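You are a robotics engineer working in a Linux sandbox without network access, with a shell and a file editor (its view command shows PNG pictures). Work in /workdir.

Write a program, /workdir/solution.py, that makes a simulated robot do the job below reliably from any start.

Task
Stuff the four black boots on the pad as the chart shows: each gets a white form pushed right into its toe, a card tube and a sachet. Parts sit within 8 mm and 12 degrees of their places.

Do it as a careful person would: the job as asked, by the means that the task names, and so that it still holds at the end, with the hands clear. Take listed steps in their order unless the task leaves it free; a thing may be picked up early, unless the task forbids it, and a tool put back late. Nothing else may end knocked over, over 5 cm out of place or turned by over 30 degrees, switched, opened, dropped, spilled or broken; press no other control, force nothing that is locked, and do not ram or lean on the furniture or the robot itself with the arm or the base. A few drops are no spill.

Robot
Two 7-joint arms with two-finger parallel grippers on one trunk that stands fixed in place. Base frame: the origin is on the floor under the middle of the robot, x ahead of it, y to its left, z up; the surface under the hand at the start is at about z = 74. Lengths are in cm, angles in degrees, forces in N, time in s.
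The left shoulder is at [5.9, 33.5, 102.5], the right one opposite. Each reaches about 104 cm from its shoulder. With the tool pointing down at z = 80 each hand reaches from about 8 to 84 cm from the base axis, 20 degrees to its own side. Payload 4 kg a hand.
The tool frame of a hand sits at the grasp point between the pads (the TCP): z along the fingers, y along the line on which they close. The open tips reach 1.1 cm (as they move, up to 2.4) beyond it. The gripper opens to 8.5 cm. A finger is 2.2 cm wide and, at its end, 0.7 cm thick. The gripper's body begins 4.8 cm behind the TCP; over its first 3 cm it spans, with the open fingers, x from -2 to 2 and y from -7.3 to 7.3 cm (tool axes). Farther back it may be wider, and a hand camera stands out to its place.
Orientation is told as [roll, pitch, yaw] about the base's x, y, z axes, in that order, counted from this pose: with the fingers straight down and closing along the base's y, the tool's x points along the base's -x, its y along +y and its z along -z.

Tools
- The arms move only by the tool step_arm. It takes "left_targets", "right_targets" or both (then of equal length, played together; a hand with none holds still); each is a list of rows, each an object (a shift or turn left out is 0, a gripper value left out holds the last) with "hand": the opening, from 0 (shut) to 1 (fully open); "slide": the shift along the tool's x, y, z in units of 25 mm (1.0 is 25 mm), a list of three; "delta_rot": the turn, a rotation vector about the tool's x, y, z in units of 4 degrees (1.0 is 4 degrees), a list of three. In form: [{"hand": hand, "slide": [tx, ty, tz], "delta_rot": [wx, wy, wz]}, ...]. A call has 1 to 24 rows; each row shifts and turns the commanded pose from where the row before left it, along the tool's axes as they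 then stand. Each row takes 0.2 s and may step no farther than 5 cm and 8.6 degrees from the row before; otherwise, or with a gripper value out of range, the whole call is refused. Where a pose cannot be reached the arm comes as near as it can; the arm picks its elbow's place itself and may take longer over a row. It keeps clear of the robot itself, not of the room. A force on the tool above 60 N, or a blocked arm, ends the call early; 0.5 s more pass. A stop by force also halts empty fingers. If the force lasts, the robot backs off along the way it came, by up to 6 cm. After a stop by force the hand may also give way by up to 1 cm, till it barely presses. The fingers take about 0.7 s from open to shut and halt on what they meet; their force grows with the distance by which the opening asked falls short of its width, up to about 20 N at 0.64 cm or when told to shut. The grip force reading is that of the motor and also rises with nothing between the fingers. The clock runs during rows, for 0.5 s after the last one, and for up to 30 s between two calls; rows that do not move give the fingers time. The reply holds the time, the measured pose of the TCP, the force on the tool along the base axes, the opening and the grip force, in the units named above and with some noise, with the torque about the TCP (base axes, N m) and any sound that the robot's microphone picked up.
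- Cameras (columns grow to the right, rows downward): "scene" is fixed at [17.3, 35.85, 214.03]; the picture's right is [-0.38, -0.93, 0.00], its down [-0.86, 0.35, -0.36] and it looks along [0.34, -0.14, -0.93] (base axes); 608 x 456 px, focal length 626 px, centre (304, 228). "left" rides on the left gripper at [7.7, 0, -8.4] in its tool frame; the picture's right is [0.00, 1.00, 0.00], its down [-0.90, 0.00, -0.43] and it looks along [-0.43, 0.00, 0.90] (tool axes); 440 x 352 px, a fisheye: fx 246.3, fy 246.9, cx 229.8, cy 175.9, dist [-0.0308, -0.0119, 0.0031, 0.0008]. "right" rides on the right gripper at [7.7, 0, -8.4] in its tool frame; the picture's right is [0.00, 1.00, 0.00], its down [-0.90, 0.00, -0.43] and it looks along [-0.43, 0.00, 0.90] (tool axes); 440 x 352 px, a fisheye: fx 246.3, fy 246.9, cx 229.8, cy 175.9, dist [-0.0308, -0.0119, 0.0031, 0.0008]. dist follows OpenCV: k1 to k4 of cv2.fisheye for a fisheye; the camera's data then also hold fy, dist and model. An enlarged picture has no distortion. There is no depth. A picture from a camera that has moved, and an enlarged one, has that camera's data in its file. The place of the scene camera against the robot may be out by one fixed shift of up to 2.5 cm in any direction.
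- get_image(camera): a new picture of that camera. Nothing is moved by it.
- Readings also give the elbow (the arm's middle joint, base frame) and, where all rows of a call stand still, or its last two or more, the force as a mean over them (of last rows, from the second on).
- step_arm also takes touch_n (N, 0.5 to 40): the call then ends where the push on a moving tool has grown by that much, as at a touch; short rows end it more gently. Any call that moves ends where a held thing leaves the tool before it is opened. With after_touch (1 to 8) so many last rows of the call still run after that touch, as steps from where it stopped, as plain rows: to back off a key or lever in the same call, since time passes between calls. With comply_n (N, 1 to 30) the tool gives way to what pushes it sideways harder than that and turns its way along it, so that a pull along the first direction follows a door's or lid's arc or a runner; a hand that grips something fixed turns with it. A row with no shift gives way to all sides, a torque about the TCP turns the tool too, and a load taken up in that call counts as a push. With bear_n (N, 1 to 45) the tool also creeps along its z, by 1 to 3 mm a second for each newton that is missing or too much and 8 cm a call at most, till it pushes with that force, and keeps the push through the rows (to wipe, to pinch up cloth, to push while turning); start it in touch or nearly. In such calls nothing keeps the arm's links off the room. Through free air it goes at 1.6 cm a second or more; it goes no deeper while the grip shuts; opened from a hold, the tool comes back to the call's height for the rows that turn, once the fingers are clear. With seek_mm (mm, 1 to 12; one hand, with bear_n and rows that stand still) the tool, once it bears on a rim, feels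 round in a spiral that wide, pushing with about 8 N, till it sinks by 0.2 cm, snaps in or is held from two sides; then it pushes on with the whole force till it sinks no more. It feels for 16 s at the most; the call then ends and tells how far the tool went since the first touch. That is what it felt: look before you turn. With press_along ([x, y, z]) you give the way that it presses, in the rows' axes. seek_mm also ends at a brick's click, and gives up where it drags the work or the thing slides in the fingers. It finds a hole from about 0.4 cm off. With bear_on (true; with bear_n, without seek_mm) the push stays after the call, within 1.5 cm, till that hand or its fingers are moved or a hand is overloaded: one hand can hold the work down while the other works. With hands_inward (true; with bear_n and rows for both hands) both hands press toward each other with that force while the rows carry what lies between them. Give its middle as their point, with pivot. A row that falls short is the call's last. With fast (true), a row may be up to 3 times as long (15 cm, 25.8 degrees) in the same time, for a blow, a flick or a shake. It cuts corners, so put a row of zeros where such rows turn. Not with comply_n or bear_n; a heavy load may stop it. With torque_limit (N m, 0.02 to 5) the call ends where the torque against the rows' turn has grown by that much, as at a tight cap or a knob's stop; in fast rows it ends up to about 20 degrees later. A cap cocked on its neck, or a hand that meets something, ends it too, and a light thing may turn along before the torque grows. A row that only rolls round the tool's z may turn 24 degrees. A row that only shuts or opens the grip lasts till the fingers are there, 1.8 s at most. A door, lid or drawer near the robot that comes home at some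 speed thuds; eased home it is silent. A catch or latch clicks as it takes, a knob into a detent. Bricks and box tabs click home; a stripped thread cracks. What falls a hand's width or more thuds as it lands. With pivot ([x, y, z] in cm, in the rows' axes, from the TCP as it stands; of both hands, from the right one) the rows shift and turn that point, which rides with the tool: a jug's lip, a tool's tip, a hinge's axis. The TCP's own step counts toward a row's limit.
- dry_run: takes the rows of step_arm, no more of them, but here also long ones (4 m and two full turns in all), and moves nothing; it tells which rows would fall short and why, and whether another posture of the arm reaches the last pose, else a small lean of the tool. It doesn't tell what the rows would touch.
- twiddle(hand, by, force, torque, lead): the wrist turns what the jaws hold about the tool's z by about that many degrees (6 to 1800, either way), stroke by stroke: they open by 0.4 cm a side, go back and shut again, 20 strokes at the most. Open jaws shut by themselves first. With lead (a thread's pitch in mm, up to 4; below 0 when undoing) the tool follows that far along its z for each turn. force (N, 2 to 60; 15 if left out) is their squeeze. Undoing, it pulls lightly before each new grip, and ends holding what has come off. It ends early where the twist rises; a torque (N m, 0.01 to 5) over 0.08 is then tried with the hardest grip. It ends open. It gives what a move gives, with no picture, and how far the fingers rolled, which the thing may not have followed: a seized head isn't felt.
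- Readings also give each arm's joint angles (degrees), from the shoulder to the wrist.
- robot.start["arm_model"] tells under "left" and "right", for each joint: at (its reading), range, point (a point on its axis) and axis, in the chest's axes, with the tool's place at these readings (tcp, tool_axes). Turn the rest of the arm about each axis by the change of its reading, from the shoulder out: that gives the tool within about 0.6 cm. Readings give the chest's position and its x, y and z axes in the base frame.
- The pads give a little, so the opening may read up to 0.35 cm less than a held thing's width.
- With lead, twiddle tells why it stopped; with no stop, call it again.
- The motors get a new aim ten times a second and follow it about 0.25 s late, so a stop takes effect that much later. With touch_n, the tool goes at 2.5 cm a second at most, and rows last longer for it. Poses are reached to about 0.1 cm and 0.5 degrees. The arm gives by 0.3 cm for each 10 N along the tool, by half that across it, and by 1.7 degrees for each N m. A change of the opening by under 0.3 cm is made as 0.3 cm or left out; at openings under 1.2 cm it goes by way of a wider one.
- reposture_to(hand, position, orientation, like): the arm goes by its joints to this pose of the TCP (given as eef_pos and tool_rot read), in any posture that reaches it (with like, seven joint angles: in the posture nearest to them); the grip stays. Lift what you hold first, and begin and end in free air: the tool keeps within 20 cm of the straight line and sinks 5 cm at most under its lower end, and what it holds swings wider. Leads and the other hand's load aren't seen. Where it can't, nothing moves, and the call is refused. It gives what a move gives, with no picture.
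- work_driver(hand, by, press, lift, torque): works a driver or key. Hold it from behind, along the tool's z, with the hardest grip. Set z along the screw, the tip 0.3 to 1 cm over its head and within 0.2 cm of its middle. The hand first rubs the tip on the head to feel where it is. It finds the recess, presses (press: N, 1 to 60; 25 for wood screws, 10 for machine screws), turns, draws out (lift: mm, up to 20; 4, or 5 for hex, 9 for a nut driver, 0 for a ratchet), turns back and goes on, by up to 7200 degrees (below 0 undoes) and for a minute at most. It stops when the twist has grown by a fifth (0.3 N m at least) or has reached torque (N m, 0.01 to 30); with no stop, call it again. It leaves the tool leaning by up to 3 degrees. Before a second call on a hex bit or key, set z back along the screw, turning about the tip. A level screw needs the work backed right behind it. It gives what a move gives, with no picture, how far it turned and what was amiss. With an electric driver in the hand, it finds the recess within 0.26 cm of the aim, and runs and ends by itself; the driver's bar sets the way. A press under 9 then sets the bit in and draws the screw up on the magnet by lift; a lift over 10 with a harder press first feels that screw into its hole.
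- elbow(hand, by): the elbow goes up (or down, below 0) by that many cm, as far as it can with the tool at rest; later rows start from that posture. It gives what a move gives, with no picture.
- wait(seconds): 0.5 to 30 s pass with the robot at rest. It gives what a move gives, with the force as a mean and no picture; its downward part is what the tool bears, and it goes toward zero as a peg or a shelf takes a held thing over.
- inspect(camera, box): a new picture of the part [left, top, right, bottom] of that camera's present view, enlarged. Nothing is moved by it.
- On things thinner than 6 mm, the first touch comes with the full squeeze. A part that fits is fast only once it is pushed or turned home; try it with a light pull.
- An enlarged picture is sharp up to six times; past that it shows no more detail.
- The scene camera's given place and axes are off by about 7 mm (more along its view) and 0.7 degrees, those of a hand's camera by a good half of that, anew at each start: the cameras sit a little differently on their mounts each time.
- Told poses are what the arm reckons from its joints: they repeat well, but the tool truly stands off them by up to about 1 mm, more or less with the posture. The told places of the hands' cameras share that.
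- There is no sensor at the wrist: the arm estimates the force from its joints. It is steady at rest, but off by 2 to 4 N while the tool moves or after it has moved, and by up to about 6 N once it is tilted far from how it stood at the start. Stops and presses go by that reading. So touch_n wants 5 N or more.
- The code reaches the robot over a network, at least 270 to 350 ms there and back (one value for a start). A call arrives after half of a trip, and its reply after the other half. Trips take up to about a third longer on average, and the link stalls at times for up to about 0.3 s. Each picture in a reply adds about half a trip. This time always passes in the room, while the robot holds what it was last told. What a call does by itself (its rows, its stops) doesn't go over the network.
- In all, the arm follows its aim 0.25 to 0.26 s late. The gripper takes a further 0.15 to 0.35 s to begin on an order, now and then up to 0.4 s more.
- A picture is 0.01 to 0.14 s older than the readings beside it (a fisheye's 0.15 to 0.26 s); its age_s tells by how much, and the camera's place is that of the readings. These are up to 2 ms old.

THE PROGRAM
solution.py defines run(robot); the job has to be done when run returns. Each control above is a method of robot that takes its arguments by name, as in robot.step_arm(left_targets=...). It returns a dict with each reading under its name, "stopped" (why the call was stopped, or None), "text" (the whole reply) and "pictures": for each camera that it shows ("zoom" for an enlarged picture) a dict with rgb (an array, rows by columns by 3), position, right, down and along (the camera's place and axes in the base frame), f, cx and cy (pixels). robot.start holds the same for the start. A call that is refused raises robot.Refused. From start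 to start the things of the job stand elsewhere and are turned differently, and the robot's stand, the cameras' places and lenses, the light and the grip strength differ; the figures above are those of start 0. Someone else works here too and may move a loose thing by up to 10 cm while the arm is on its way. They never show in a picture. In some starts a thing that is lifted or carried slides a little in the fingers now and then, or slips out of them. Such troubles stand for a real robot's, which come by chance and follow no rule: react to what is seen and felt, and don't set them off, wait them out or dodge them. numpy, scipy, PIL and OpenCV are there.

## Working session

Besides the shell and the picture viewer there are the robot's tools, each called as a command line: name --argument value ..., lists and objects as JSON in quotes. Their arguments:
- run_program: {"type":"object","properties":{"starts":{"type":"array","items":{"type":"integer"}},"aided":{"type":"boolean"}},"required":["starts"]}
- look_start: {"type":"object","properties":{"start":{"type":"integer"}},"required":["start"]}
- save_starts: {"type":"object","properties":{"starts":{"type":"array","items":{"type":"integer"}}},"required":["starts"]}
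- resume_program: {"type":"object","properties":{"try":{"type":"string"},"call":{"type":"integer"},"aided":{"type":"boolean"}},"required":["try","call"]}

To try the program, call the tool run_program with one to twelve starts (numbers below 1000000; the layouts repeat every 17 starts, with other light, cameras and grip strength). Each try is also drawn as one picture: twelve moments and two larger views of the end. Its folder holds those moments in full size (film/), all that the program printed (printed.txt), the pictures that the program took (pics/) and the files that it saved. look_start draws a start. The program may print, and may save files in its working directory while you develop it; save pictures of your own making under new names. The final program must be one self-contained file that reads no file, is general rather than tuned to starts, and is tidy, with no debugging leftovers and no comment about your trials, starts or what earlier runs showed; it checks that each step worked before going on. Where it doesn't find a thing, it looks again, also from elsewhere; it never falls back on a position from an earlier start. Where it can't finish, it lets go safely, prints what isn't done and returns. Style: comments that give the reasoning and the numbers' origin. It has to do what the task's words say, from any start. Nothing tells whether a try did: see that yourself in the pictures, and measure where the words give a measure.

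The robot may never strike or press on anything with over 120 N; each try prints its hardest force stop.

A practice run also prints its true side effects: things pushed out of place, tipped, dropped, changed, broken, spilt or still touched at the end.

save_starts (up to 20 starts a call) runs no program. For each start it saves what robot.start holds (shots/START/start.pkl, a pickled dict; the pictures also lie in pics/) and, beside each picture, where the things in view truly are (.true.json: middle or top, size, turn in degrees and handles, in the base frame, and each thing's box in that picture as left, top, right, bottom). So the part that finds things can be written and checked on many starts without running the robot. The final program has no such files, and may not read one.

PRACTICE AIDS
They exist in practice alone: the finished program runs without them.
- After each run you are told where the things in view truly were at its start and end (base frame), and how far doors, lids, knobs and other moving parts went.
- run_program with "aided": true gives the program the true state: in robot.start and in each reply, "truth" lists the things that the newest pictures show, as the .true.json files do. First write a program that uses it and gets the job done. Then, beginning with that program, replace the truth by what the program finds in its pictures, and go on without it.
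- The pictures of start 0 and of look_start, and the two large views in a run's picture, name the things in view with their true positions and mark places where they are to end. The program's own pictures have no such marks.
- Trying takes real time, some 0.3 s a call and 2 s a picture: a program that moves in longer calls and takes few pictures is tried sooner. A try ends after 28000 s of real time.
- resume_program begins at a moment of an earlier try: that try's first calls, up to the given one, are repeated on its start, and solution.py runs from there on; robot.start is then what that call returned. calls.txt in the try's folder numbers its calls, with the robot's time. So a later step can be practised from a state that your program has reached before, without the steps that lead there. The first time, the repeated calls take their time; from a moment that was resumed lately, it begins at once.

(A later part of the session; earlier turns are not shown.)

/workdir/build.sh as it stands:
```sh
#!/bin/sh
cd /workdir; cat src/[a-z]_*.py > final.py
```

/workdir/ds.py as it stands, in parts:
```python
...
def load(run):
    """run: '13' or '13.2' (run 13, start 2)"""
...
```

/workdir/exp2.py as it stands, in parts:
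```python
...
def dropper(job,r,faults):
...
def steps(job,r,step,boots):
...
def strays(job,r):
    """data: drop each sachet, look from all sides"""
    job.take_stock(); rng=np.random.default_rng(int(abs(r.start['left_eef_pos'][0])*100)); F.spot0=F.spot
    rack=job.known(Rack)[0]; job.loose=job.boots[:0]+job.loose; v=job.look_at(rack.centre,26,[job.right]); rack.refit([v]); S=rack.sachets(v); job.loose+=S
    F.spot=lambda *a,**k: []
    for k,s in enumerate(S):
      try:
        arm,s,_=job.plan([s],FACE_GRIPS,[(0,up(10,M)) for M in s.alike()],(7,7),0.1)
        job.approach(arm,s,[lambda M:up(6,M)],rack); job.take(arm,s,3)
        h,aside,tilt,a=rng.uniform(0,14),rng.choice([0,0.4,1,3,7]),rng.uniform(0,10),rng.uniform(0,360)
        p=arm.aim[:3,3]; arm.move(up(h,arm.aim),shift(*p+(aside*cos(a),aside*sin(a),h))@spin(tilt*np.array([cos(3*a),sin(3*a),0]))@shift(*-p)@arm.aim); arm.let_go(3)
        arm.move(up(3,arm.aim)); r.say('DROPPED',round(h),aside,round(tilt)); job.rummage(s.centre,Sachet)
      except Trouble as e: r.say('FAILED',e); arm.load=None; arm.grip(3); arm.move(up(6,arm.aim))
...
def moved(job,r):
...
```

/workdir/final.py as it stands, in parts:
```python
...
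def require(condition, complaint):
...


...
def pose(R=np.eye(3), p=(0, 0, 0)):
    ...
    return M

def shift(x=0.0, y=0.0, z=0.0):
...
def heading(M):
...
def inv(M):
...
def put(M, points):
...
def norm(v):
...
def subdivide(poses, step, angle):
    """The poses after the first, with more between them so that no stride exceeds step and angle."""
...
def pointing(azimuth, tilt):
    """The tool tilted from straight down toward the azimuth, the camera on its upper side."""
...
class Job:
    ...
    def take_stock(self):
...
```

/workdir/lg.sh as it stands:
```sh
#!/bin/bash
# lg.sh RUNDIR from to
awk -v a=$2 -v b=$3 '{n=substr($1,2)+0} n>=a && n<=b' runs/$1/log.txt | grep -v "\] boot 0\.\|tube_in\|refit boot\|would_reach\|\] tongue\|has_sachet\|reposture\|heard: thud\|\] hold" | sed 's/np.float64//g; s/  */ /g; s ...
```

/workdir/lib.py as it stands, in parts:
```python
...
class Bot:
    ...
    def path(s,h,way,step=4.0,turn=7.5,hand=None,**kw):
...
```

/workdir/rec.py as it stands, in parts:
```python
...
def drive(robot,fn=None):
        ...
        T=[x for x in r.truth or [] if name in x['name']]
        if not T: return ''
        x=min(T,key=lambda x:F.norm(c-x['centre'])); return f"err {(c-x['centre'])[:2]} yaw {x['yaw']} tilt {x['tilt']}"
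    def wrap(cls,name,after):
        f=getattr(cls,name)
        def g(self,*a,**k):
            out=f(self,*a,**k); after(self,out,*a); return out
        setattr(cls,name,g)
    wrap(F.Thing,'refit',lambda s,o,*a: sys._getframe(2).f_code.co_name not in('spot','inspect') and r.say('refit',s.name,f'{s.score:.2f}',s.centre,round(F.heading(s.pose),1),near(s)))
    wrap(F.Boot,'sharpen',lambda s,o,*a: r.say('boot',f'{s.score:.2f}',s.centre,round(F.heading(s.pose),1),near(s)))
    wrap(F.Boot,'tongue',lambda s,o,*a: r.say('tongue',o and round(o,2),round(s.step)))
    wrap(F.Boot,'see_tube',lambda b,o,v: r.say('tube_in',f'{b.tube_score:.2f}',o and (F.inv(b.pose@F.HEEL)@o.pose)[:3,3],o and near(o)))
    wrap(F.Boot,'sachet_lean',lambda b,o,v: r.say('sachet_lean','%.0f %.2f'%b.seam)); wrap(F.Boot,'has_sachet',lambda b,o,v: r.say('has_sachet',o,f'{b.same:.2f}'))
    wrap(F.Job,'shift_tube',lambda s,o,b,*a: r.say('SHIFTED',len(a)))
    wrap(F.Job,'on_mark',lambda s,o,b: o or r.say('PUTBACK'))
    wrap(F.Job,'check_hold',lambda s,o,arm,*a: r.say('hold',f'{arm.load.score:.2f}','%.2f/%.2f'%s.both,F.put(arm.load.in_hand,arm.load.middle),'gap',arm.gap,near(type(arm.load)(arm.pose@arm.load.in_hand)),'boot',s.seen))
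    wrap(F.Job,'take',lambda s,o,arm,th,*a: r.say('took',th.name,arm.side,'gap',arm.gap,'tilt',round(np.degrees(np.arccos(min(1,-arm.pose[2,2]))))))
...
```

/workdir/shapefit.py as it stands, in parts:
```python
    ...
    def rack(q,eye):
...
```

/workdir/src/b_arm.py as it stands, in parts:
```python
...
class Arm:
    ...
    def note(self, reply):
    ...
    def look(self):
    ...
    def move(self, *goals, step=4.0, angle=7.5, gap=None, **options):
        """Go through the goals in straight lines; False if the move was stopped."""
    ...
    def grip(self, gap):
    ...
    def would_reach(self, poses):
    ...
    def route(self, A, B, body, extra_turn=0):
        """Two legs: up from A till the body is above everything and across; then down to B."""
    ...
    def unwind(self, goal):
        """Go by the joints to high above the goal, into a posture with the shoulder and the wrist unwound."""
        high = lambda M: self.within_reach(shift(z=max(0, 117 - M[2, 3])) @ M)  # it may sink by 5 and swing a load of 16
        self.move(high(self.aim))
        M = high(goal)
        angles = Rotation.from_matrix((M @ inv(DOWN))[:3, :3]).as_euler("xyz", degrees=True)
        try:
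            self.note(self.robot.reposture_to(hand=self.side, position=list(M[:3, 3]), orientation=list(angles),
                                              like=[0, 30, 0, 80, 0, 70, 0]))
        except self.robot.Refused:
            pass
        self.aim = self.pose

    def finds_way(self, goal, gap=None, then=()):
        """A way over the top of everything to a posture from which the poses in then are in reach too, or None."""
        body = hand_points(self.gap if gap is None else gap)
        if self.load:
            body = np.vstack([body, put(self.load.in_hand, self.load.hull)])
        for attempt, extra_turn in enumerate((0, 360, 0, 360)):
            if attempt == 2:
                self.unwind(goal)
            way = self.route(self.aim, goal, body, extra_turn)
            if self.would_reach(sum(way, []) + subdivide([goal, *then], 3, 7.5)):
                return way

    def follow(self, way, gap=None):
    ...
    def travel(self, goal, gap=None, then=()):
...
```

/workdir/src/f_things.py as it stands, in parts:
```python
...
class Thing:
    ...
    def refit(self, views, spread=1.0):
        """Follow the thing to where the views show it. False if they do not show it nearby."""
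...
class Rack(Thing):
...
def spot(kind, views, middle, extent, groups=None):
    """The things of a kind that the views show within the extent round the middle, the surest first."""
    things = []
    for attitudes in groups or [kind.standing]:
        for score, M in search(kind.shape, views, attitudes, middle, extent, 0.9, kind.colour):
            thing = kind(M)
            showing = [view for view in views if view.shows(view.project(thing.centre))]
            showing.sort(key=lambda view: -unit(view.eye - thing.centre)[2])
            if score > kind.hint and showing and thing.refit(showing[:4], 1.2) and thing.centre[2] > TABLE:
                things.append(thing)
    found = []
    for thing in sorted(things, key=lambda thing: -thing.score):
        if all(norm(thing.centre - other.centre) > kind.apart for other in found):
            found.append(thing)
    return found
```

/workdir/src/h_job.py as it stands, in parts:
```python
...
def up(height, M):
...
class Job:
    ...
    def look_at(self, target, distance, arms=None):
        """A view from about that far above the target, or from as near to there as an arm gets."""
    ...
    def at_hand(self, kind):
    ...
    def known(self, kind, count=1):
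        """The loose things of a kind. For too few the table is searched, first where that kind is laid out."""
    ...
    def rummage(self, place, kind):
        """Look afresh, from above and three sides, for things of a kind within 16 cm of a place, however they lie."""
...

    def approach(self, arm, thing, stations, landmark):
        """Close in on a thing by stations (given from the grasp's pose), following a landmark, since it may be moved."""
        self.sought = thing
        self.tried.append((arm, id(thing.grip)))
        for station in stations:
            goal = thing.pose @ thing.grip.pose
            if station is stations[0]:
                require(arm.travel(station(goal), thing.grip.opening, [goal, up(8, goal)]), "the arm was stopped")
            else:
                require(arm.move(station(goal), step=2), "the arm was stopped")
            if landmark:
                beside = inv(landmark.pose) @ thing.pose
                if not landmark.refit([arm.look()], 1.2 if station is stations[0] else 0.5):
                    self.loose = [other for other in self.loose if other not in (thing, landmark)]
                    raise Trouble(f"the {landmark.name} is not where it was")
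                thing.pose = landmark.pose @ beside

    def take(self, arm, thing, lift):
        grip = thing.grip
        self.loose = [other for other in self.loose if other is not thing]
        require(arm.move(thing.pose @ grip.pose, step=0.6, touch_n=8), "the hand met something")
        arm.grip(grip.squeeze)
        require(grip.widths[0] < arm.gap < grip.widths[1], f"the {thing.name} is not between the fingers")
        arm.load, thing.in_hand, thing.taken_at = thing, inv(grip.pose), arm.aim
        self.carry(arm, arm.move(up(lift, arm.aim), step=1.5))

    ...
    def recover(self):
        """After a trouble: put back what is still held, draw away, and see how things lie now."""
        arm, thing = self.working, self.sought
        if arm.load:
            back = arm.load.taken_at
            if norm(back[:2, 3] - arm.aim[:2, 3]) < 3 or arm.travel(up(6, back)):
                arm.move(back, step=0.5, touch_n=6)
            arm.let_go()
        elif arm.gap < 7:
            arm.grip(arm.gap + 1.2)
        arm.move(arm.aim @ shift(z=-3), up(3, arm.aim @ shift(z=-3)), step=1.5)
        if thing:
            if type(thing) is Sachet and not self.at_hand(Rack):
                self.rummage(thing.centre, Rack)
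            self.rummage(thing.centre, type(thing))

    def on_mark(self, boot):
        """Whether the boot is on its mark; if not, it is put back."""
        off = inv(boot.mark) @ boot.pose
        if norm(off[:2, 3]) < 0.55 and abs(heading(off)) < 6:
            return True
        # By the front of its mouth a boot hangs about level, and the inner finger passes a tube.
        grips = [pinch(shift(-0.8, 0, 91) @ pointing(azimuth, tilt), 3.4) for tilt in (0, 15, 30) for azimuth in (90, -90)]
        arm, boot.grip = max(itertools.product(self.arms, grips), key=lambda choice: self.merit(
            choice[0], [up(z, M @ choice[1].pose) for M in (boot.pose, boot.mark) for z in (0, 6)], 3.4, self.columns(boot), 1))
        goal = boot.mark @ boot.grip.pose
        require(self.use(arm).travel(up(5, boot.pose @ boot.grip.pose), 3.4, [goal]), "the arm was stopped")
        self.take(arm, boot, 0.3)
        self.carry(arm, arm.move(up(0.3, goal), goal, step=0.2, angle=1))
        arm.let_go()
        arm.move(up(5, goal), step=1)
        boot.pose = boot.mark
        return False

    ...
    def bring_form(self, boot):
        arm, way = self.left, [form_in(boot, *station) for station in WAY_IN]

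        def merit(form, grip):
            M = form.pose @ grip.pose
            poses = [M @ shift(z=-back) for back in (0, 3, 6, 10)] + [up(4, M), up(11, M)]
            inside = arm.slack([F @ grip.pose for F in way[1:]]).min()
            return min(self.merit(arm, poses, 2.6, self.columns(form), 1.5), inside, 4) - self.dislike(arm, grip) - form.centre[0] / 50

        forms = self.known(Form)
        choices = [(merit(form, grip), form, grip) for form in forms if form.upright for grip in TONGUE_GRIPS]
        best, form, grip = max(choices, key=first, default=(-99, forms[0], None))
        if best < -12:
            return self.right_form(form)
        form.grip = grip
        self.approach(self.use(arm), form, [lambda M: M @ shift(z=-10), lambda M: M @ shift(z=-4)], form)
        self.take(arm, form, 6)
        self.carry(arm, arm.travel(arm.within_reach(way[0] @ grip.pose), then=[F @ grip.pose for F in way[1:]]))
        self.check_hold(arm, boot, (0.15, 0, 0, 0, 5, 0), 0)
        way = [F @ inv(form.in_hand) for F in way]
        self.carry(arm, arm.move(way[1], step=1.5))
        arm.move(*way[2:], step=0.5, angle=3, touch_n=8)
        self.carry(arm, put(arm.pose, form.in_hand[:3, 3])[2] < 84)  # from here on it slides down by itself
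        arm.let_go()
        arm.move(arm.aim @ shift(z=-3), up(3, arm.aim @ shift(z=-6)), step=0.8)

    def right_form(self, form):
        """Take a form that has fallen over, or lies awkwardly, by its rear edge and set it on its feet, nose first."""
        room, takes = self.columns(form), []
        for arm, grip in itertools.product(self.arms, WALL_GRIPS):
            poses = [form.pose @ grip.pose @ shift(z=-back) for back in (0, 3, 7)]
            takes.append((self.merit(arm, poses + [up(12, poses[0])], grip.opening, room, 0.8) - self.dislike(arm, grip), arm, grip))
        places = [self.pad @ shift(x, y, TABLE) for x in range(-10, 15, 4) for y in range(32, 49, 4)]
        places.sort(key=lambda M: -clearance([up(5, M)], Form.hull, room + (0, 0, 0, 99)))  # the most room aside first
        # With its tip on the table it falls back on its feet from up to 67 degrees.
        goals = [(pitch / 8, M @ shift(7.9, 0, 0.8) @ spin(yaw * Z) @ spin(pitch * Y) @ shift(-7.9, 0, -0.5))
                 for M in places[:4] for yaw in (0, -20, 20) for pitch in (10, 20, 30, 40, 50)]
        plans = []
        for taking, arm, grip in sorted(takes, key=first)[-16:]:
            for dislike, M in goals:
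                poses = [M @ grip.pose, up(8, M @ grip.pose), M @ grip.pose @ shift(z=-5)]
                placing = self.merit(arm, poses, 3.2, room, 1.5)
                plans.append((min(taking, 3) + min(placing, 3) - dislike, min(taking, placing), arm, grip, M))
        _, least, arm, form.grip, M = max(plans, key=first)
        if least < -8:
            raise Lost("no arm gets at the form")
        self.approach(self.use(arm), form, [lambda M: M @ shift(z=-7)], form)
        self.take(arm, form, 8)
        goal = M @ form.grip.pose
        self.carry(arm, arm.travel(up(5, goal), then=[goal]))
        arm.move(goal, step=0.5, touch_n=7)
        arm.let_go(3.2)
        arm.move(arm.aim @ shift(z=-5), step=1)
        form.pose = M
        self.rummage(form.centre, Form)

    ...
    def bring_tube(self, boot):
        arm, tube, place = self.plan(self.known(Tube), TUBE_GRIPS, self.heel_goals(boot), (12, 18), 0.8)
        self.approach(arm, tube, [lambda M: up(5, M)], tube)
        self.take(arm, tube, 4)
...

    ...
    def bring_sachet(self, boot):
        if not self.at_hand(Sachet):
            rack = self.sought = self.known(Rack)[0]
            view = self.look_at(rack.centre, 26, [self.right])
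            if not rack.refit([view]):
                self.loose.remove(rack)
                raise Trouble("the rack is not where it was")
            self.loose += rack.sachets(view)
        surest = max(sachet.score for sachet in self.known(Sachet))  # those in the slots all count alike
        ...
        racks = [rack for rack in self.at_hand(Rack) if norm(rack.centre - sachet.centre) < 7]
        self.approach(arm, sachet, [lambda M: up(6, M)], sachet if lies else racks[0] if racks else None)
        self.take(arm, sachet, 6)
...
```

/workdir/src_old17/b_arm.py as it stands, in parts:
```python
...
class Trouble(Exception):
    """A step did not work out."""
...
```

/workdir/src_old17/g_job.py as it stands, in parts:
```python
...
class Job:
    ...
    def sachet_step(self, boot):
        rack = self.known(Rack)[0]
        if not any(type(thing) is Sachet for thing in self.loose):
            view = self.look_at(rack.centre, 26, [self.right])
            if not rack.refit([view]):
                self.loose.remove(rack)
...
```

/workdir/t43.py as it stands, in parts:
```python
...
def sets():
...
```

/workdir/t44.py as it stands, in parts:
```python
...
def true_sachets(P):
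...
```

```bash
cd /workdir && python - <<'E'
def sub(f,a,b,n=1):
    s=open(f).read(); assert s.count(a)>=1,(f,a); open(f,'w').write(s.replace(a,b) if n==0 else s.replace(a,b,n))
A='src/b_arm.py'; J='src/h_job.py'; T='src/f_things.py'
sub(A,'''        for attempt, extra_turn in enumerate((0, 360, 0, 360)):
            if attempt == 2:
                self.unwind(goal)
            way = self.route(self.aim, goal, body, extra_turn)
            if self.would_reach(sum(way, []) + subdivide([goal, *then], 3, 7.5)):
                return way
''','''        ahead = shift(50, self.shoulder[1]) @ pointing(0, 0)  # every joint is far from its ends there
        for start in (None, ahead, goal):
            if start is not None:
                self.unwind(start)
            for extra_turn in (0, 360):
                way = self.route(self.aim, goal, body, extra_turn)
                if self.would_reach(sum(way, []) + subdivide([goal, *then], 3, 7.5)):
                    return way
''')
sub(A,'''        try:
            self.note(self.robot.reposture_to(hand=self.side, position=list(M[:3, 3]), orientation=list(angles),
                                              like=[0, 30, 0, 80, 0, 70, 0]))
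        except self.robot.Refused:
            pass
''','''        with contextlib.suppress(self.robot.Refused):
            self.note(self.robot.reposture_to(hand=self.side, position=list(M[:3, 3]), orientation=list(angles),
                                              like=[0, 30, 0, 80, 0, 70, 0]))
''')
s=open(J).read()
a=s.index('    def approach('); b=s.index('    def take(')
s=s[:a]+'''    def approach(self, arm, thing, station, landmark):
        """Go to the station (a function of the grasp's pose) and look at a landmark again, since it may be moved."""
        self.sought = thing
        self.tried.append((arm, id(thing.grip)))
        goal = thing.pose @ thing.grip.pose
        require(arm.travel(station(goal), thing.grip.opening, [goal, up(8, goal)]), "the arm was stopped")
        if landmark:
            beside = inv(landmark.pose) @ thing.pose
            self.find_again(landmark, arm.look())
            thing.pose = landmark.pose @ beside
            require(arm.move(station(thing.pose @ thing.grip.pose), step=1), "the arm was stopped")

    def find_again(self, thing, view):
        """Follow a loose thing to where the view shows it. If it is gone, it is forgotten with what stood in it."""
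        if not thing.refit([view], 1.2):
            self.sought = thing
            self.loose = [other for other in self.loose if norm(other.centre - thing.centre) > thing.apart]
            raise Trouble(f"the {thing.name} is not where it was")

'''+s[b:]
open(J,'w').write(s)
sub(J,"[lambda M: M @ shift(z=-10), lambda M: M @ shift(z=-4)], form)","lambda M: M @ shift(z=-10), form)")
sub(J,"[lambda M: M @ shift(z=-7)], form)","lambda M: M @ shift(z=-7), form)")
sub(J,"[lambda M: up(5, M)], tube)","lambda M: up(5, M), tube)")
sub(J,"[lambda M: up(6, M)], sachet if","lambda M: up(6, M), sachet if")
sub(J,'''            rack = self.sought = self.known(Rack)[0]
            view = self.look_at(rack.centre, 26, [self.right])
            if not rack.refit([view]):
                self.loose.remove(rack)
                raise Trouble("the rack is not where it was")
''','''            rack = self.known(Rack)[0]
            view = self.look_at(rack.centre, 26, [self.right])
            self.find_again(rack, view)
''')
sub(J,'''            if type(thing) is Sachet and not self.at_hand(Rack):
                self.rummage(thing.centre, Rack)
''','')
sub(J,"abs(heading(off)) < 6:","abs(heading(off)) < 4.5:")
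sub(T,'''    found = []
    for thing in sorted(things, key=lambda thing: -thing.score):''','''    found = []
    for thing in sorted(things, key=lambda thing: -thing.score - 0.06 * (thing.pose[2, 2] > 0.999)):  # plumb is likelier''')
sub('rec.py',"not in('spot','inspect')","not in('spot','inspect')")
E
./build.sh; cat t45.py; sed -n 1,30p t44.py; sed -n 1,25p t43.py
```

```text
from vis import *
from t43 import sets
from t44 import true_sachets
import sys,time,multiprocessing as mp
def cands(a):
    run,P,cal=a; V=[mk(p,cal[p['side']]) for p in P]; S=true_sachets(P); c=np.mean([t['centre'] for t in S],0); out=[]; t0=time.process_time()
    for g,att in enumerate(Sachet.fallen):
        for score,M in search(Sachet.shape,V,att,c,(16,16),0.9,Sachet.colour)[:5]:
            s=Sachet(M); s.sure=0; c0=s.centre; s.refit(V,1.2); out.append((g,score,c0,s.pose,s.score))
    return out,time.process_time()-t0
if __name__=='__main__':
    A=sets()
    with mp.Pool(2) as pool: O=pool.map(cands,A)
    pickle.dump(O,open('cands.pkl','wb'))
    for (run,P,cal),(out,t) in zip(A,O):
        S=true_sachets(P); keep=[]
        for g,sc,c0,M,m in sorted(out,key=lambda o:-o[4]):
            c=put(M,(0,0,2.6))
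            if all(norm(c-k[0])>2 for k in keep): keep.append((c,g,sc,m,min(norm(c-t['centre']) for t in S),c[2]-c0[2]))
        print(run,P[0]['n'],len(P),f'{t:.0f}s',' '.join(f"[g{g} {sc:.2f} {m:.2f} e{e:.1f}]" for c,g,sc,m,e,dz in keep[:6]))
from vis import *
from t43 import sets
import sys,time
def true_sachets(P):
    S={}
    for p in P:
        for t in truth(p,'sachet'):
            if t['centre'][2]>70: S[tuple(np.round(t['centre']))]=t
    return list(S.values())
if __name__=='__main__':
  ims=[];lab=[]
  for run,P,cal in sets()[3::4]:
    V=[mk(p,cal[p['side']]) for p in P]; S=true_sachets(P); c=np.mean([t['centre'] for t in S],0); print(run,[(t['centre'],t['yaw'],t['tilt']) for t in S])
    for v in V+[V[0]]*(4-len(V)): ims.append(draw(v,[],sc=2,box=around(v,c,160),g=1)); lab.append(f"{run} {v.p['n']}")
  ds.sheet(ims,lab,cols=8,g=1,sc=0.6)
from vis import *
import glob,itertools
def sets():
    out=[]
    for d in sorted(glob.glob('runs/029*')):
        run='29.'+d.split('start')[1]; R=ds.load(run); cur=[]
        for p in ds.pics(R):
            if p['side']=='scene': continue
            if 'rummage' in p['tag'] or 'look_aslant' in p['tag'] or 'look_from' in p['tag'] and cur and 0: cur.append(p)
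            elif cur: out.append((run,cur,R['cal'])); cur=[]
        if cur: out.append((run,cur,R['cal']))
    return out
if __name__=='__main__':
  R=ds.load('29.1'); print([(p['n'],p['tag']) for p in ds.pics(R)][16:])
```

```bash
cd /workdir && cat > t52.py <<'E'
from vis import *
from t43 import sets
from t44 import true_sachets
A=sets(); O=pickle.load(open('cands.pkl','rb'))
for bonus in (0,0.04,0.06,0.1):
    up_=[];ot=[]
    for (run,P,cal),(out,t) in zip(A,O):
        for t in true_sachets(P):
            near=[o for o in out if norm(put(o[3],(0,0,2.6))-t['centre'])<2.5 and o[4]>0.55]
            if not near: continue
            o=max(near,key=lambda o:o[4]+bonus*(o[3][2,2]>0.999)); tilt=np.degrees(np.arccos(min(1,abs(o[3][2,2])))); tt=min(t['tilt'],180-t['tilt'])
            (up_ if tt<3 else ot).append(round(tilt-tt))
    print(bonus,'upright',sorted(up_)[-10:],len(up_),'others',sorted(ot))
E
python t52.py
```

```text
0 upright [3, 4, 5, 5, 5, 7, 7, 8, 12, 89] 35 others [-16, -5, -4, -4, -3, -3, -3, -2, -2, -2, -2, -2, -1, 0, 0, 0, 0, 0, 0, 0, 1, 1, 61]
0.04 upright [3, 3, 3, 3, 4, 5, 7, 7, 8, 12] 35 others [-16, -5, -4, -4, -3, -3, -3, -2, -2, -2, -2, -2, -1, 0, 0, 0, 0, 0, 0, 0, 1, 1, 61]
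0.06 upright [2, 2, 2, 2, 2, 3, 3, 5, 7, 12] 35 others [-16, -5, -4, -4, -3, -3, -3, -2, -2, -2, -2, -2, -1, 0, 0, 0, 0, 0, 0, 0, 1, 1, 61]
0.1 upright [2, 2, 2, 2, 2, 2, 2, 2, 3, 7] 35 others [-16, -5, -4, -4, -3, -3, -3, -2, -2, -2, -2, -2, -1, 0, 0, 0, 0, 0, 0, 0, 1, 1, 61]
```

```bash
cd /workdir && sed -i 's/-thing.score - 0.06 \*/-thing.score - 0.1 */' src/f_things.py && cat >> exp2.py <<'E'
def faults2(job,r):
    dropper(job,r,dict(form=[(8,0,0),(14,20,0),(12,35,0)][1:],tube=[(8,18,0)],sachet=[(8,5,0.4),(3,10,4)]))
    job.take_stock(); job.loose=[t for t in job.loose if type(t) is not Form or put(inv(job.pad),t.centre)[0]>0]+[Rack(t.pose) for t in job.at_hand(Form) if put(inv(job.pad),t.centre)[0]<=0 and 0]
    steps(job,r,job.form_step,job.boots[:2]); steps(job,r,job.tube_step,job.boots); steps(job,r,job.sachet_step,job.boots[::-1])
def faults3(job,r):
    job.take_stock()
    steps(job,r,job.form_step,job.boots[:2])
    dropper(job,r,dict(form=[(14,25,0),(12,35,0)],tube=[(8,18,0)],sachet=[(8,5,0.4),(3,10,4)]))
    steps(job,r,job.form_step,job.boots[2:]); steps(job,r,job.tube_step,job.boots); steps(job,r,job.sachet_step,job.boots[::-1])
E
sed -i 's/job.approach(arm,s,\[lambda M:up(6,M)\],rack)/job.approach(arm,s,lambda M:up(6,M),rack)/' exp2.py; ./build.sh; cat > solution.py <<'E'
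import sys; sys.path.insert(0,'/workdir')
from rec import drive
import exp2
def run(robot): drive(robot,exp2.faults3)
E
python -c "import final,exp2"
```

```text
(no output)
```

run_program --starts '[9,12,7,3]' --aided true

```text
start 9: the program ran to its end; ended at 1468 s after 632 calls; force stops 0; side effects: stuff gel on the floor; picture: runs/033_start9/film.png
truly, at the start (base frame, cm): marked boot pad middle [53.9, 21.8, 74.2], turned -87.0 degrees; left black boot middle [52.9, 39.9, 84.2], turned 3.0 degrees; right black boot middle [53.5, 28.8, 84.2], turned 3.0 degrees; left black boot middle [54.1, 14.8, 84.2], turned 3.0 degrees; right black boot middle [54.6, 3.6, 84.2], turned 3.0 degrees; white shoe form middle [46.7, 53.0, 78.9], turned -1.0 degrees; card tube middle [66.6, -11.9, 82.0], turned -79.0 degrees; silica gel sachet middle [42.0, -13.1, 77.1], turned -60.0 degrees; white shoe form middle [46.1, 67.1, 78.9], turned 2.0 degrees; card tube middle [63.4, -23.3, 82.0], turned 99.0 degrees; silica gel sachet middle [45.5, -19.3, 77.1], turned -60.0 degrees; white shoe form middle [68.4, 53.7, 78.9], turned 1.0 degrees; card tube middle [77.6, -4.5, 82.0], turned 178.0 degrees; silica gel sachet middle [46.3, -10.6, 77.1], turned -60.0 degrees; white shoe form middle [66.4, 68.1, 78.9], turned 24.0 degrees; card tube middle [81.2, -13.4, 82.0], turned -50.0 degrees
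truly, at the end (base frame, cm): marked boot pad middle [53.9, 21.8, 74.2], turned -87.0 degrees; left black boot middle [53.0, 39.9, 84.2], turned 3.0 degrees; right black boot middle [53.5, 28.8, 84.2], turned 3.0 degrees; left black boot middle [54.2, 14.8, 84.2], turned 3.0 degrees; right black boot middle [54.6, 4.0, 84.2], turned 0.0 degrees; white shoe form middle [57.6, 29.0, 81.4], turned 5.0 degrees; card tube middle [45.5, 28.3, 85.7], turned -104.0 degrees; silica gel sachet middle [34.2, -4.1, 0.4], turned -74.0 degrees; white shoe form middle [56.8, 40.2, 81.4], turned 2.0 degrees; card tube middle [46.4, 14.3, 85.7], turned 102.0 degrees; white shoe form middle [58.4, 4.1, 81.4], turned 1.0 degrees; card tube middle [45.1, 39.6, 85.7], turned 168.0 degrees; white shoe form middle [57.8, 15.0, 81.4], turned 4.0 degrees; card tube middle [46.7, 4.0, 85.7], turned -79.0 degrees; left sole middle [57.4, -55.9, 76.7], turned 0.0 degrees; sole rest middle [57.2, -50.0, 75.1], turned -90.0 degrees
[139] Trouble: the form slipped out.
[203] Trouble: the form slipped out.
[282] Trouble: the tube slipped out.
[412] Trouble: the sachet slipped out.
[470] Trouble: the sachet slipped out.
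[630] Trouble: no arm gets at the sachet.
cpu 316 calls 632 t 1466.9

start 12: the program ran to its end; ended at 1805 s after 868 calls; force stops 0; side effects: stuff form on the floor; picture: runs/033_start12/film.png
truly, at the start (base frame, cm): marked boot pad middle [46.1, 12.3, 74.2], turned -90.0 degrees; left black boot middle [46.0, 30.5, 84.2], turned 0.0 degrees; right black boot middle [46.0, 19.3, 84.2], turned 0.0 degrees; left black boot middle [46.0, 5.3, 84.2], turned 0.0 degrees; right black boot middle [46.1, -5.9, 84.2], turned 0.0 degrees; white shoe form middle [37.4, 42.6, 78.9], turned 1.0 degrees; card tube middle [58.8, -21.5, 82.0], turned -115.0 degrees; silica gel sachet middle [35.0, -19.7, 77.1], turned -99.0 degrees; white shoe form middle [35.8, 54.9, 78.9], turned -16.0 degrees; card tube middle [48.9, -27.8, 82.0], turned -29.0 degrees; silica gel sachet middle [33.8, -26.8, 77.1], turned -99.0 degrees; white shoe form middle [55.4, 43.0, 78.9], turned 3.0 degrees; card tube middle [74.2, -15.1, 82.0], turned 80.0 degrees; silica gel sachet middle [39.9, -20.5, 77.1], turned -99.0 degrees; white shoe form middle [60.1, 55.6, 78.9], turned -8.0 degrees; card tube middle [55.2, -37.5, 82.0], turned -30.0 degrees
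truly, at the end (base frame, cm): marked boot pad middle [46.1, 12.3, 74.2], turned -90.0 degrees; left black boot middle [46.0, 30.5, 84.2], turned 0.0 degrees; right black boot middle [46.0, 19.3, 84.2], turned 0.0 degrees; left black boot middle [46.1, 5.2, 84.2], turned 0.0 degrees; right black boot middle [46.1, -5.9, 84.2], turned 0.0 degrees; white shoe form middle [27.2, 46.5, 1.6], turned 126.0 degrees; card tube middle [38.1, -6.0, 85.7], turned -122.0 degrees; silica gel sachet middle [38.5, -5.9, 80.3], turned 1.0 degrees; white shoe form middle [49.9, 30.4, 81.4], turned 0.0 degrees; card tube middle [37.8, 30.8, 85.7], turned -29.0 degrees; silica gel sachet middle [38.5, 19.1, 80.3], turned -180.0 degrees; white shoe form middle [50.0, 19.3, 81.4], turned 1.0 degrees; card tube middle [38.2, 19.1, 85.7], turned 95.0 degrees; silica gel sachet middle [38.6, 5.3, 80.3], turned -1.0 degrees; white shoe form middle [50.1, 5.3, 81.4], turned -2.0 degrees; card tube middle [38.3, 5.3, 85.7], turned -30.0 degrees
[141] Trouble: the form slipped out.
[204] Trouble: the form slipped out.
[261] Trouble: no arm gets at the form.
[276] Trouble: the tube slipped out.
[317] Trouble: the right arm finds no way to [ 33.  27. 113.].
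[355] Trouble: the right arm finds no way to [ 33.  27. 113.].
[392] Trouble: the right arm finds no way to [ 33.  27. 113.].
[493] Trouble: the tube is not where it was.
[523] Trouble: the tube is not where it was.
[548] Trouble: the tube is not where it was.
[573] Trouble: the tube is not where it was.
[598] Trouble: the tube is not where it was.
[623] Trouble: the tube is not where it was.
[649] Trouble: the tube is not where it was.
[706] Trouble: the sachet slipped out.
[774] Trouble: the sachet slipped out.
cpu 246 calls 868 t 1802.6

start 7: the program ran to its end; ended at 1616 s after 729 calls; force stops 0; side effects: none; picture: runs/033_start7/film.png
truly, at the start (base frame, cm): marked boot pad middle [59.5, 17.1, 74.2], turned -90.0 degrees; left black boot middle [59.3, 35.3, 84.2], turned 0.0 degrees; right black boot middle [59.4, 24.1, 84.2], turned 0.0 degrees; left black boot middle [59.5, 10.1, 84.2], turned 0.0 degrees; right black boot middle [59.6, -1.1, 84.2], turned 0.0 degrees; white shoe form middle [51.3, 48.3, 78.9], turned 1.0 degrees; card tube middle [72.6, -15.3, 82.0], turned -163.0 degrees; silica gel sachet middle [48.0, -18.3, 77.1], turned -76.0 degrees; white shoe form middle [52.1, 58.5, 78.9], turned -7.0 degrees; card tube middle [63.0, -28.2, 82.0], turned -94.0 degrees; silica gel sachet middle [49.8, -25.2, 77.1], turned -76.0 degrees; white shoe form middle [71.7, 47.2, 78.9], turned 0.0 degrees; card tube middle [83.2, -11.9, 82.0], turned 82.0 degrees; silica gel sachet middle [52.8, -17.0, 77.1], turned -76.0 degrees; white shoe form middle [72.8, 61.0, 78.9], turned 6.0 degrees; card tube middle [82.4, -20.7, 82.0], turned -158.0 degrees
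truly, at the end (base frame, cm): marked boot pad middle [59.6, 17.1, 74.2], turned -90.0 degrees; left black boot middle [59.4, 35.3, 84.2], turned 0.0 degrees; right black boot middle [59.5, 24.2, 84.2], turned 0.0 degrees; left black boot middle [59.7, 10.1, 84.2], turned 1.0 degrees; right black boot middle [59.7, -0.9, 84.2], turned 0.0 degrees; white shoe form middle [63.4, 35.4, 81.4], turned -1.0 degrees; card tube middle [51.4, 35.3, 85.7], turned 178.0 degrees; white shoe form middle [63.3, 24.1, 81.4], turned 1.0 degrees; card tube middle [51.6, 24.1, 85.7], turned -108.0 degrees; white shoe form middle [63.7, 10.2, 81.4], turned 0.0 degrees; card tube middle [51.5, 10.2, 85.7], turned 8.0 degrees; silica gel sachet middle [51.7, 35.3, 80.3], turned 179.0 degrees; white shoe form middle [63.7, -0.9, 81.4], turned 0.0 degrees; card tube middle [51.7, -1.0, 85.7], turned 171.0 degrees; left sole middle [62.4, -60.9, 76.7], turned 0.0 degrees
[138] Trouble: the form slipped out.
[166] Trouble: the form slipped out.
[225] Trouble: the form slipped out.
[317] Trouble: the tube slipped out.
[364] Trouble: the tube slipped out.
[504] Trouble: the sachet slipped out.
[544] Trouble: the right arm finds no way to [ 52.  -1. 102.].
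[609] Trouble: the sachet slipped out.
cpu 259 calls 729 t 1613.7

start 3: the program ran to its end; ended at 1603 s after 729 calls; force stops 0; side effects: none; picture: runs/033_start3/film.png
truly, at the start (base frame, cm): marked boot pad middle [49.9, 15.7, 74.2], turned -88.0 degrees; left black boot middle [49.3, 33.8, 84.2], turned 2.0 degrees; right black boot middle [49.6, 22.7, 84.2], turned 2.0 degrees; left black boot middle [50.0, 8.6, 84.2], turned 2.0 degrees; right black boot middle [50.3, -2.5, 84.2], turned 2.0 degrees; white shoe form middle [42.0, 47.6, 78.9], turned 7.0 degrees; card tube middle [54.2, -16.6, 82.0], turned -111.0 degrees; silica gel sachet middle [39.4, -17.9, 77.1], turned -102.0 degrees; white shoe form middle [42.4, 62.3, 78.9], turned -1.0 degrees; card tube middle [63.4, -31.1, 82.0], turned -89.0 degrees; silica gel sachet middle [38.0, -25.0, 77.1], turned -102.0 degrees; white shoe form middle [65.0, 47.4, 78.9], turned -2.0 degrees; card tube middle [71.7, -10.7, 82.0], turned 166.0 degrees; silica gel sachet middle [44.3, -18.9, 77.1], turned -102.0 degrees; white shoe form middle [68.8, 60.9, 78.9], turned 4.0 degrees; card tube middle [73.7, -20.0, 82.0], turned 107.0 degrees
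truly, at the end (base frame, cm): marked boot pad middle [49.9, 15.7, 74.2], turned -88.0 degrees; left black boot middle [49.3, 33.8, 84.2], turned 2.0 degrees; right black boot middle [49.7, 22.7, 84.2], turned 1.0 degrees; left black boot middle [50.0, 8.6, 84.2], turned 2.0 degrees; right black boot middle [50.3, -2.5, 84.2], turned 2.0 degrees; white shoe form middle [54.2, -2.4, 81.4], turned 2.0 degrees; card tube middle [43.4, -11.3, 77.0], turned -110.0 degrees; silica gel sachet middle [39.6, -17.1, 77.7], turned -102.0 degrees; white shoe form middle [53.3, 33.9, 81.4], turned 1.0 degrees; card tube middle [42.4, 8.4, 85.7], turned -87.0 degrees; silica gel sachet middle [38.0, -25.0, 77.1], turned -102.0 degrees; white shoe form middle [53.5, 22.6, 81.4], turned 3.0 degrees; card tube middle [41.3, 33.7, 85.7], turned 138.0 degrees; silica gel sachet middle [44.3, -18.9, 77.1], turned -102.0 degrees; white shoe form middle [53.8, 9.0, 81.4], turned 0.0 degrees; card tube middle [41.5, 22.4, 85.7], turned 138.0 degrees
[138] Trouble: the form slipped out.
[202] Trouble: the form slipped out.
[312] Trouble: the tube slipped out.
[511] Trouble: no tube was found.
[629] Trouble: no tube was found.
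[644] Trouble: the rack is not where it was.
[689] Trouble: the sachet slipped out.
[711] Trouble: no arm gets at the sachet.
[720] Trouble: no arm gets at the sachet.
[727] Trouble: no arm gets at the sachet.
cpu 193 calls 729 t 1601.8
```

```bash
cd /workdir && awk '{n=substr($1,2)+0} (n>=276 && n<=335) || (n>=440 && n<=530)' runs/033_start12/log.txt | grep -v "\] boot 0\.\|tube_in" | sed 's/np.float64//g; s/  */ /g; s/\[ /[/g; s/(1 is at the shoulder)//; s/hand would fall short//' | cut -c1-220
```

```text
[276] DROPPED tube 8 18 0
[276] PRINT Trouble: the tube slipped out.
[278] recover said: ['left hand out of reach, approached as far as the arm can: row 3 (row 3: joint 3, 4 at its end ; short by 1.1 cm and 0.0 degrees)']
[287] recover.rummage said: ['right hand out of reach, approached as far as the arm can: row 1']
[296] rummage [59.25 -20.4 90.53] tube[74.2 -15.1 82. ]0.78[0. 0. 1.] tube[49. -27.7 82. ]0.75[0. 0. 1.] tube[62.9 -9.1 76.8]0.53[-1. 0. 0.]
[303] refit tube 0.86 [74.22 -15.13 82. ] 0.0 err [0.02 -0.03] yaw 80.0 tilt 0
[307] took tube right gap 5.43 tilt 30
[308] bring_tube.would_reach dry: right : row 17, 18, 19, 20, 21 (row 17: the arm would meet the other arm; short by 3.8 cm and 2.0 degrees; another posture of the arm reach
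[309] bring_tube.would_reach dry: right : row 13, 14, 15, 16, 17, 18, 19, 20, 21, 22, 23, 24 (row 13: joint 7 at its end ; short by 1.6 cm and 9.0 degr
[311] reposture [26.8, 36.0, 21.3, 41.7, -6.2, 74.5, -12.7] [0.0, 18.2, 0.4, 61.6, -0.1, 100.3, 0.3]
[312] bring_tube.would_reach dry: right : row 16, 17, 18, 19, 20, 21 (row 16: the arm would meet the other arm; short by 2.6 cm and 2.0 degrees; another posture of the arm r
[313] bring_tube.would_reach dry: right : row 12, 13, 14, 15, 16, 17, 18, 19, 20, 21, 22, 23, 24 (row 12: joint 6, 7 at its end ; short by 1.4 cm and 7
[315] reposture_to REFUSED it found no way there; nothing moved
[316] bring_tube.would_reach dry: right : row 16, 17, 18, 19, 20, 21 (row 16: the arm would meet the other arm; short by 2.6 cm and 2.0 degrees; another posture of the arm r
[317] bring_tube.would_reach dry: right : row 12, 13, 14, 15, 16, 17, 18, 19, 20, 21, 22, 23, 24 (row 12: joint 6, 7 at its end ; short by 1.4 cm and 7
[317] PRINT Trouble: the right arm finds no way to [33. 27. 113.].
[334] rummage [74.22 -15.13 82. ] tube[74.3 -14.9 82. ]0.83[0. 0. 1.] tube[62.8 -9. 76.8]0.68[-1. 0. 0.]
[443] refit tube 0.88 [74.26 -15.1 82. ] 15.0 err [-0.04 0. ] yaw 79.0 tilt 0
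[447] took tube right gap 5.49 tilt 20
[450] hold 0.69 0.69/0.69 [-2.5 0. 7.71] gap 5.49 err [0.04 -0.04] yaw 94.0 tilt 2 boot ((0.8920506788974126), array([-0.24, 0.08]))
[458] RESULT tube_step True t 963.0
[464] refit tube 0.81 [55.2 -37.49 82. ] 0.0 err [0. 0.01] yaw -30.0 tilt 0
[468] took tube right gap 5.52 tilt 10
[469] bring_tube.would_reach dry: right : row 16, 17, 18, 19, 20, 21 (row 16: joint 6, 7 at its end ; short by 5.5 cm and 0.0 degrees; another posture 
[474] hold 0.82 0.82/0.82 [-1.27 0. 8.04] gap 5.52 err [0. -0.05] yaw -30.0 tilt 1 boot ((0.9095661264893649), array([-0.1 , 0.05]))
[480] inspect.would_reach dry: right : row 9 (row 9: joint 5, 7 at its end ; short by 0.4 cm and 7.0 degrees; another posture of the arm reaches the
[484] RESULT tube_step True t 1022.5
[488] approach.would_reach dry: right : row 10, 11, 12, 13, 14, 15, 16, 17, 18, 19, 20, 21, 22, 23, 24 (row 10: joint 7 at its end ; short by 1.0 cm 
[493] refit tube 0.46 [62.84 -9.07 76.76] 56.4 err [0.04 0.03] yaw 146.0 tilt 92
[493] PRINT Trouble: the tube is not where it was.
[495] rummage.would_reach dry: right : row 23, 24 (row 23: joint 5, 7 at its end ; short by 0.4 cm and 9.0 degrees; another posture of the arm reach
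[511] rummage [62.84 -9.07 76.76] tube[62.9 -9.1 76.8]0.60[-1. 0. 0.]
[512] inspect.would_reach dry: right : row 14 (row 14: joint 5 at its end ; short by 0.7 cm and 2.0 degrees; another posture of the arm reaches the 
[513] inspect.would_reach dry: right : row 23, 24 (row 23: joint 5, 7 at its end ; short by 0.4 cm and 5.0 degrees; another posture of the arm reach
[515] reposture [-11.2, 52.6, 11.7, 29.1, 110.0, -117.3, -84.2] [-0.5, 18.0, -0.7, 62.0, 0.5, 99.9, -0.1]
[523] refit tube 0.40 [62.86 -9.14 76.76] 57.0 err [0.06 -0.04] yaw 146.0 tilt 92
[523] PRINT Trouble: the tube is not where it was.
```

```bash
cd /workdir && awk '{n=substr($1,2)+0} (n>=530 && n<=545)' runs/033_start7/log.txt | grep -v "\] boot 0\.\|tube_in" | sed 's/np.float64//g; s/  */ /g; s/\[ /[/g; s/(1 is at the shoulder)//; s/hand would fall short//' | cut -c1-220; grep JUDGE runs/033_start7/log.txt;  ./lg.sh 033_start7 130 270 170
```

```text
[530] refit rack 0.59 [51.32 -21.1 76. ] 104.5 
[534] took sachet right gap 0.76 tilt 0
[535] bring_sachet.would_reach dry: right : row 17, 18, 19, 20, 21, 22, 23, 24 (row 17: joint 1 at its end ; short by 0.8 cm and 4.0 degrees; another pos
[536] bring_sachet.would_reach dry: right : row 15, 16, 17, 18, 19, 20, 21, 22, 23, 24 (row 15: joint 1, 6, 7 at its end ; short by 0.4 cm and 6.0 degree
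[538] reposture_to REFUSED it found no way there; nothing moved
[539] bring_sachet.would_reach dry: right : row 11, 12, 13, 14, 16, 17 (row 11: joint 1 at its end ; short by 0.9 cm and 3.0 degrees; another posture of 
[540] bring_sachet.would_reach dry: right : row 13, 14, 15, 16, 17, 18, 19, 20, 21, 22, 23, 24 (row 13: joint 1, 7 at its end ; short by 0.7 cm and 8.0 d
[542] reposture_to REFUSED it found no way there; nothing moved
[543] bring_sachet.would_reach dry: right : row 11, 12, 13, 14, 15, 16, 17 (row 11: joint 1 at its end ; short by 0.9 cm and 3.0 degrees; another posture
[544] bring_sachet.would_reach dry: right : row 13, 14, 15, 16, 17, 18, 19, 20, 21, 22, 23, 24 (row 13: joint 1, 7 at its end ; short by 0.7 cm and 8.0 d
[544] PRINT Trouble: the right arm finds no way to [52. -1. 102.].
[729] JUDGE boot 0.1 0 | form [0.1 0.1 0. ] t3 | tube [ 0.   0.  -0.1] t2 | sachet [ 0.3  0.  -0.1] t2
[729] JUDGE boot 0.1 0 | form [-0.1 -0.1  0. ] t3 | tube [ 0.1 -0.1 -0.1] t1 | sachet -
[729] JUDGE boot 0.2 1 | form [0.1 0.  0. ] t3 | tube [-0.2  0.2 -0.1] t1 | sachet [-0.1  0.4 -0.1] t1
[729] JUDGE boot 0.2 0 | form [0.1 0.  0. ] t3 | tube [ 0.  -0.1 -0.1] t1 | sachet -
[131] refit form 0.66 [71.78 47.2 77. ] 0.4 err [0.08 -0. ] yaw 0.0 tilt 3
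[135] took form left gap 0.67 tilt 61
[138] DROPPED form 14 25 0
[138] PRINT Trouble: the form slipped out.
[155] rummage [69.59 46.79 89.1 ] form[72.9 61.1 77. ]0.56[0. 0. 1.] form[65.2 45.4 77. ]0.47[0. 0. 1.]
[162] refit form 0.68 [73.07 61.04 77. ] 6.6 err [0.27 0.04] yaw 6.0 tilt 3
[166] PRINT Trouble: the form slipped out.
[180] rummage [73.05 61.01 81.13] form[65.1 45.4 77. ]0.74[0. 0. 1.] form[72.7 60.9 77. ]0.54[0. 0. 1.]
[187] refit form 0.53 [65.23 45.43 77. ] -23.1 err [0.33 -0.37] yaw -21.0 tilt 5
[191] took form left gap 0.67 tilt 57
[211] RESULT form_step True t 487.2
[218] refit form 0.62 [72.89 60.84 77. ] 18.8 err [0.09 0.04] yaw 18.0 tilt 3
[222] took form left gap 0.67 tilt 61
[225] DROPPED form 12 35 0
[225] PRINT Trouble: the form slipped out.
[238] rummage [74.26 60.66 93.71] form[66.4 54.1 77. ]0.45[0. 0. 1.] form[62.3 49.7 77. ]0.38[0. 0. 1.]
[245] right_form.approach said: ['left hand out of reach, approached as far as the arm can: row 1']
[246] refit form 0.47 [66.72 54.29 77. ] 50.7 err [0.32 0.19] yaw 51.0 tilt 3
[250] took form left gap 0.73 tilt 93
```

```bash
cd /workdir && python - <<'E'
import ds
R=ds.load('33.12')
for e in R['log']:
    if e['n'] in (276,278,279,280,281,282,283,307): r=e['read']; print(e['n'],e['name'],e['tag'],r['left_eef_pos'],r['left_tool_rot'],r['left_elbow'],r['left_joint angles'])
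R=ds.load('33.7')
for e in R['log']:
    if e['n'] in (537,): r=e['read']; print(e['n'],e['name'],e['tag'],r['right_eef_pos'],r['right_tool_rot'],r['right_elbow'],r['right_joint angles'])
E
grep -h -B1 "not where it was" runs/031*/log.txt | grep refit | cut -c1-30 | tr '\n' ';'; echo; ./lg.sh 033_start3 305 440 190; ./lg.sh 033_start9 465 640 190 | grep -v "refit rack"
```

```text
276 step_arm bring_tube.grip [58.44, -21.32, 102.04] [-13.1, 18.8, 145.5] [28.62, 1.48, 118.9] [-128.2, -66.6, -146.9, 1.2, -14.8, 97.8, -14.0]
278 step_arm recover [57.1, -21.12, 104.71] [-13.0, 19.1, 145.4] [27.81, 1.71, 120.39] [-127.4, -64.3, -146.5, 1.1, -14.9, 99.7, -14.0]
279 dry_run park.would_reach [57.1, -21.12, 104.71] [-13.0, 19.1, 145.4] [27.81, 1.71, 120.39] [-127.4, -64.3, -146.5, 1.1, -14.9, 99.7, -14.0]
280 step_arm use.park [35.85, 57.94, 111.7] [0.2, 9.7, -139.6] [15.61, 27.7, 143.1] [-157.6, -14.2, -97.4, 89.6, -17.6, 79.5, 20.3]
281 dry_run rummage.would_reach [35.85, 57.94, 111.7] [0.2, 9.7, -139.6] [15.61, 27.7, 143.1] [-157.6, -14.2, -97.4, 89.6, -17.6, 79.5, 20.3]
282 step_arm recover.rummage [35.83, 57.96, 111.7] [0.2, 9.8, -139.6] [15.61, 27.7, 143.1] [-157.5, -14.1, -97.4, 89.6, -17.6, 79.4, 20.2]
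283 get_image recover.rummage [35.83, 57.96, 111.7] [0.2, 9.8, -139.6] [15.61, 27.7, 143.1] [-157.5, -14.1, -97.4, 89.6, -17.6, 79.4, 20.2]
307 step_arm bring_tube.take [35.84, 57.95, 111.7] [0.2, 9.8, -139.6] [15.58, 27.69, 143.1] [-157.4, -14.2, -97.3, 89.6, -17.6, 79.4, 20.2]
537 step_arm bring_sachet.unwind [52.76, -17.03, 116.98] [0.2, -0.3, -73.1] [30.98, -36.5, 136.2] [168.9, -37.6, 107.4, 50.5, 39.1, 111.2, 65.8]
[156] refit tube 0.09 [61.76 -;[206] refit tube 0.10 [ 58.66 ;[229] refit tube 0.01 [ 75.79 ;[263] refit tube 0.07 [80.53 -;[347] refit rack 0.08 [ 57.25 ;[410] refit rack 0.15 [ 47.28 ;[129] refit form 0.17 [46.56 5;[184] refit tube 0.13 [ 52.99 ;[213] refit tube 0.12 [ 63.26 ;[264] refit tube 0.15 [ 50.68 ;[341] refit rack 0.10 [ 50.89 ;[399] refit rack 0.14 [ 40.81 ;[173] refit tube 0.12 [ 61.01 ;[225] refit tube 0.06 [77.53 -;[252] refit tube 0.10 [ 58.93 ;[324] refit rack 0.08 [ 58.67 ;[382] refit rack 0.16 [ 48.53 ;
[305] refit tube 0.87 [54.16 -16.6 82. ] -15.0 err [-0.04 0. ] yaw -111.0 tilt 0
[309] took tube left gap 5.49 tilt 10
[310] tube_step.bring_tube said: ['left hand out of reach, approached as far as the arm can: row 5 (row 5: joint 4 at its end (1 is at the shoulder); short by 0.1 cm and 6.0 degrees)']
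[312] DROPPED tube 8 18 0
[312] PRINT Trouble: the tube slipped out.
[314] recover said: ['left hand out of reach, approached as far as the arm can: row 1 (row 1: joint 4 at its end (1 is at the shoulder); short by 0.8 cm and 0.0 degrees)']
[331] rummage [53.86 -15.97 90.33] tube[63.5 -31.3 82. ]0.74[0. 0. 1.]
[340] refit tube 0.89 [71.75 -10.66 82. ] 0.0 err [0.05 0.04] yaw 166.0 tilt 0
[344] took tube left gap 5.36 tilt 30
[355] RESULT tube_step True t 852.2
[364] refit tube 0.83 [73.7 -20.12 82. ] 0.0 err [0. -0.12] yaw 107.0 tilt 0
[368] took tube right gap 5.36 tilt 20
[379] RESULT tube_step True t 900.9
[385] refit tube 0.80 [63.32 -31.23 82. ] 0.0 err [-0.08 -0.13] yaw -89.0 tilt 0
[389] took tube right gap 5.49 tilt 10
[400] RESULT tube_step True t 942.7
[419] rummage [38.82 -24.64 0. ]
[434] rummage [64.82 -23.96 0. ]
[467] took sachet right gap 0.74 tilt 1
[470] DROPPED sachet 3 10 4
[470] PRINT Trouble: the sachet slipped out.
[489] rummage [39.41 -11.64 83.52] sachet[45.4 -19.3 77.3]0.72[0.02 -0.01 1. ] sachet[50.1 -8.5 75.2]0.76[0.02 0.9 -0.43]
[501] refit sachet 0.67 [50.24 -8.62 75.22] 118.7 err [0.04 -0.02] yaw -61.0 tilt 115
[505] took sachet right gap 3.78 tilt 14
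[516] sachet_lean 29 0.75
[516] RESULT sachet_step True t 1157.3
[531] took sachet left gap 0.74 tilt 1
[542] sachet_lean 35 -0.05
[542] RESULT sachet_step True t 1203.3
[569] rummage [43.45 -18.65 0. ]
[588] rummage [69.43 -17.53 0. ]
[595] known.rummage said: ['right hand out of reach, approached as far as the arm can: row 1']
[596] rummage [91.4 -16.58 0. ]
[613] rummage [38.16 11.15 0. ]
[630] rummage [37.03 37.13 0. ] sachet[43.2 19.2 78.8]0.59[0. 0. 1.]
[630] PRINT Trouble: no arm gets at the sachet.
[631] RESULT sachet_step False t 1466.9
[632] JUDGE boot 0.1 0 | form [-0.1 0.1 0. ] t3 | tube [0.1 0.1 -0.1] t2 | sachet -
[632] JUDGE boot 0.0 0 | form [0.2 -0. 0. ] t4 | tube [-0. -0.1 -0.1] t1 | sachet -
[632] JUDGE boot 0.1 0 | form [-0.3 0. 0. ] t3 | tube [0.2 -0.1 -0.1] t2 | sachet -
[632] JUDGE boot 0.4 -3 | form [-0.1 0.1 0. ] t3 | tube [0.1 0. -0.1] t1 | sachet -
```

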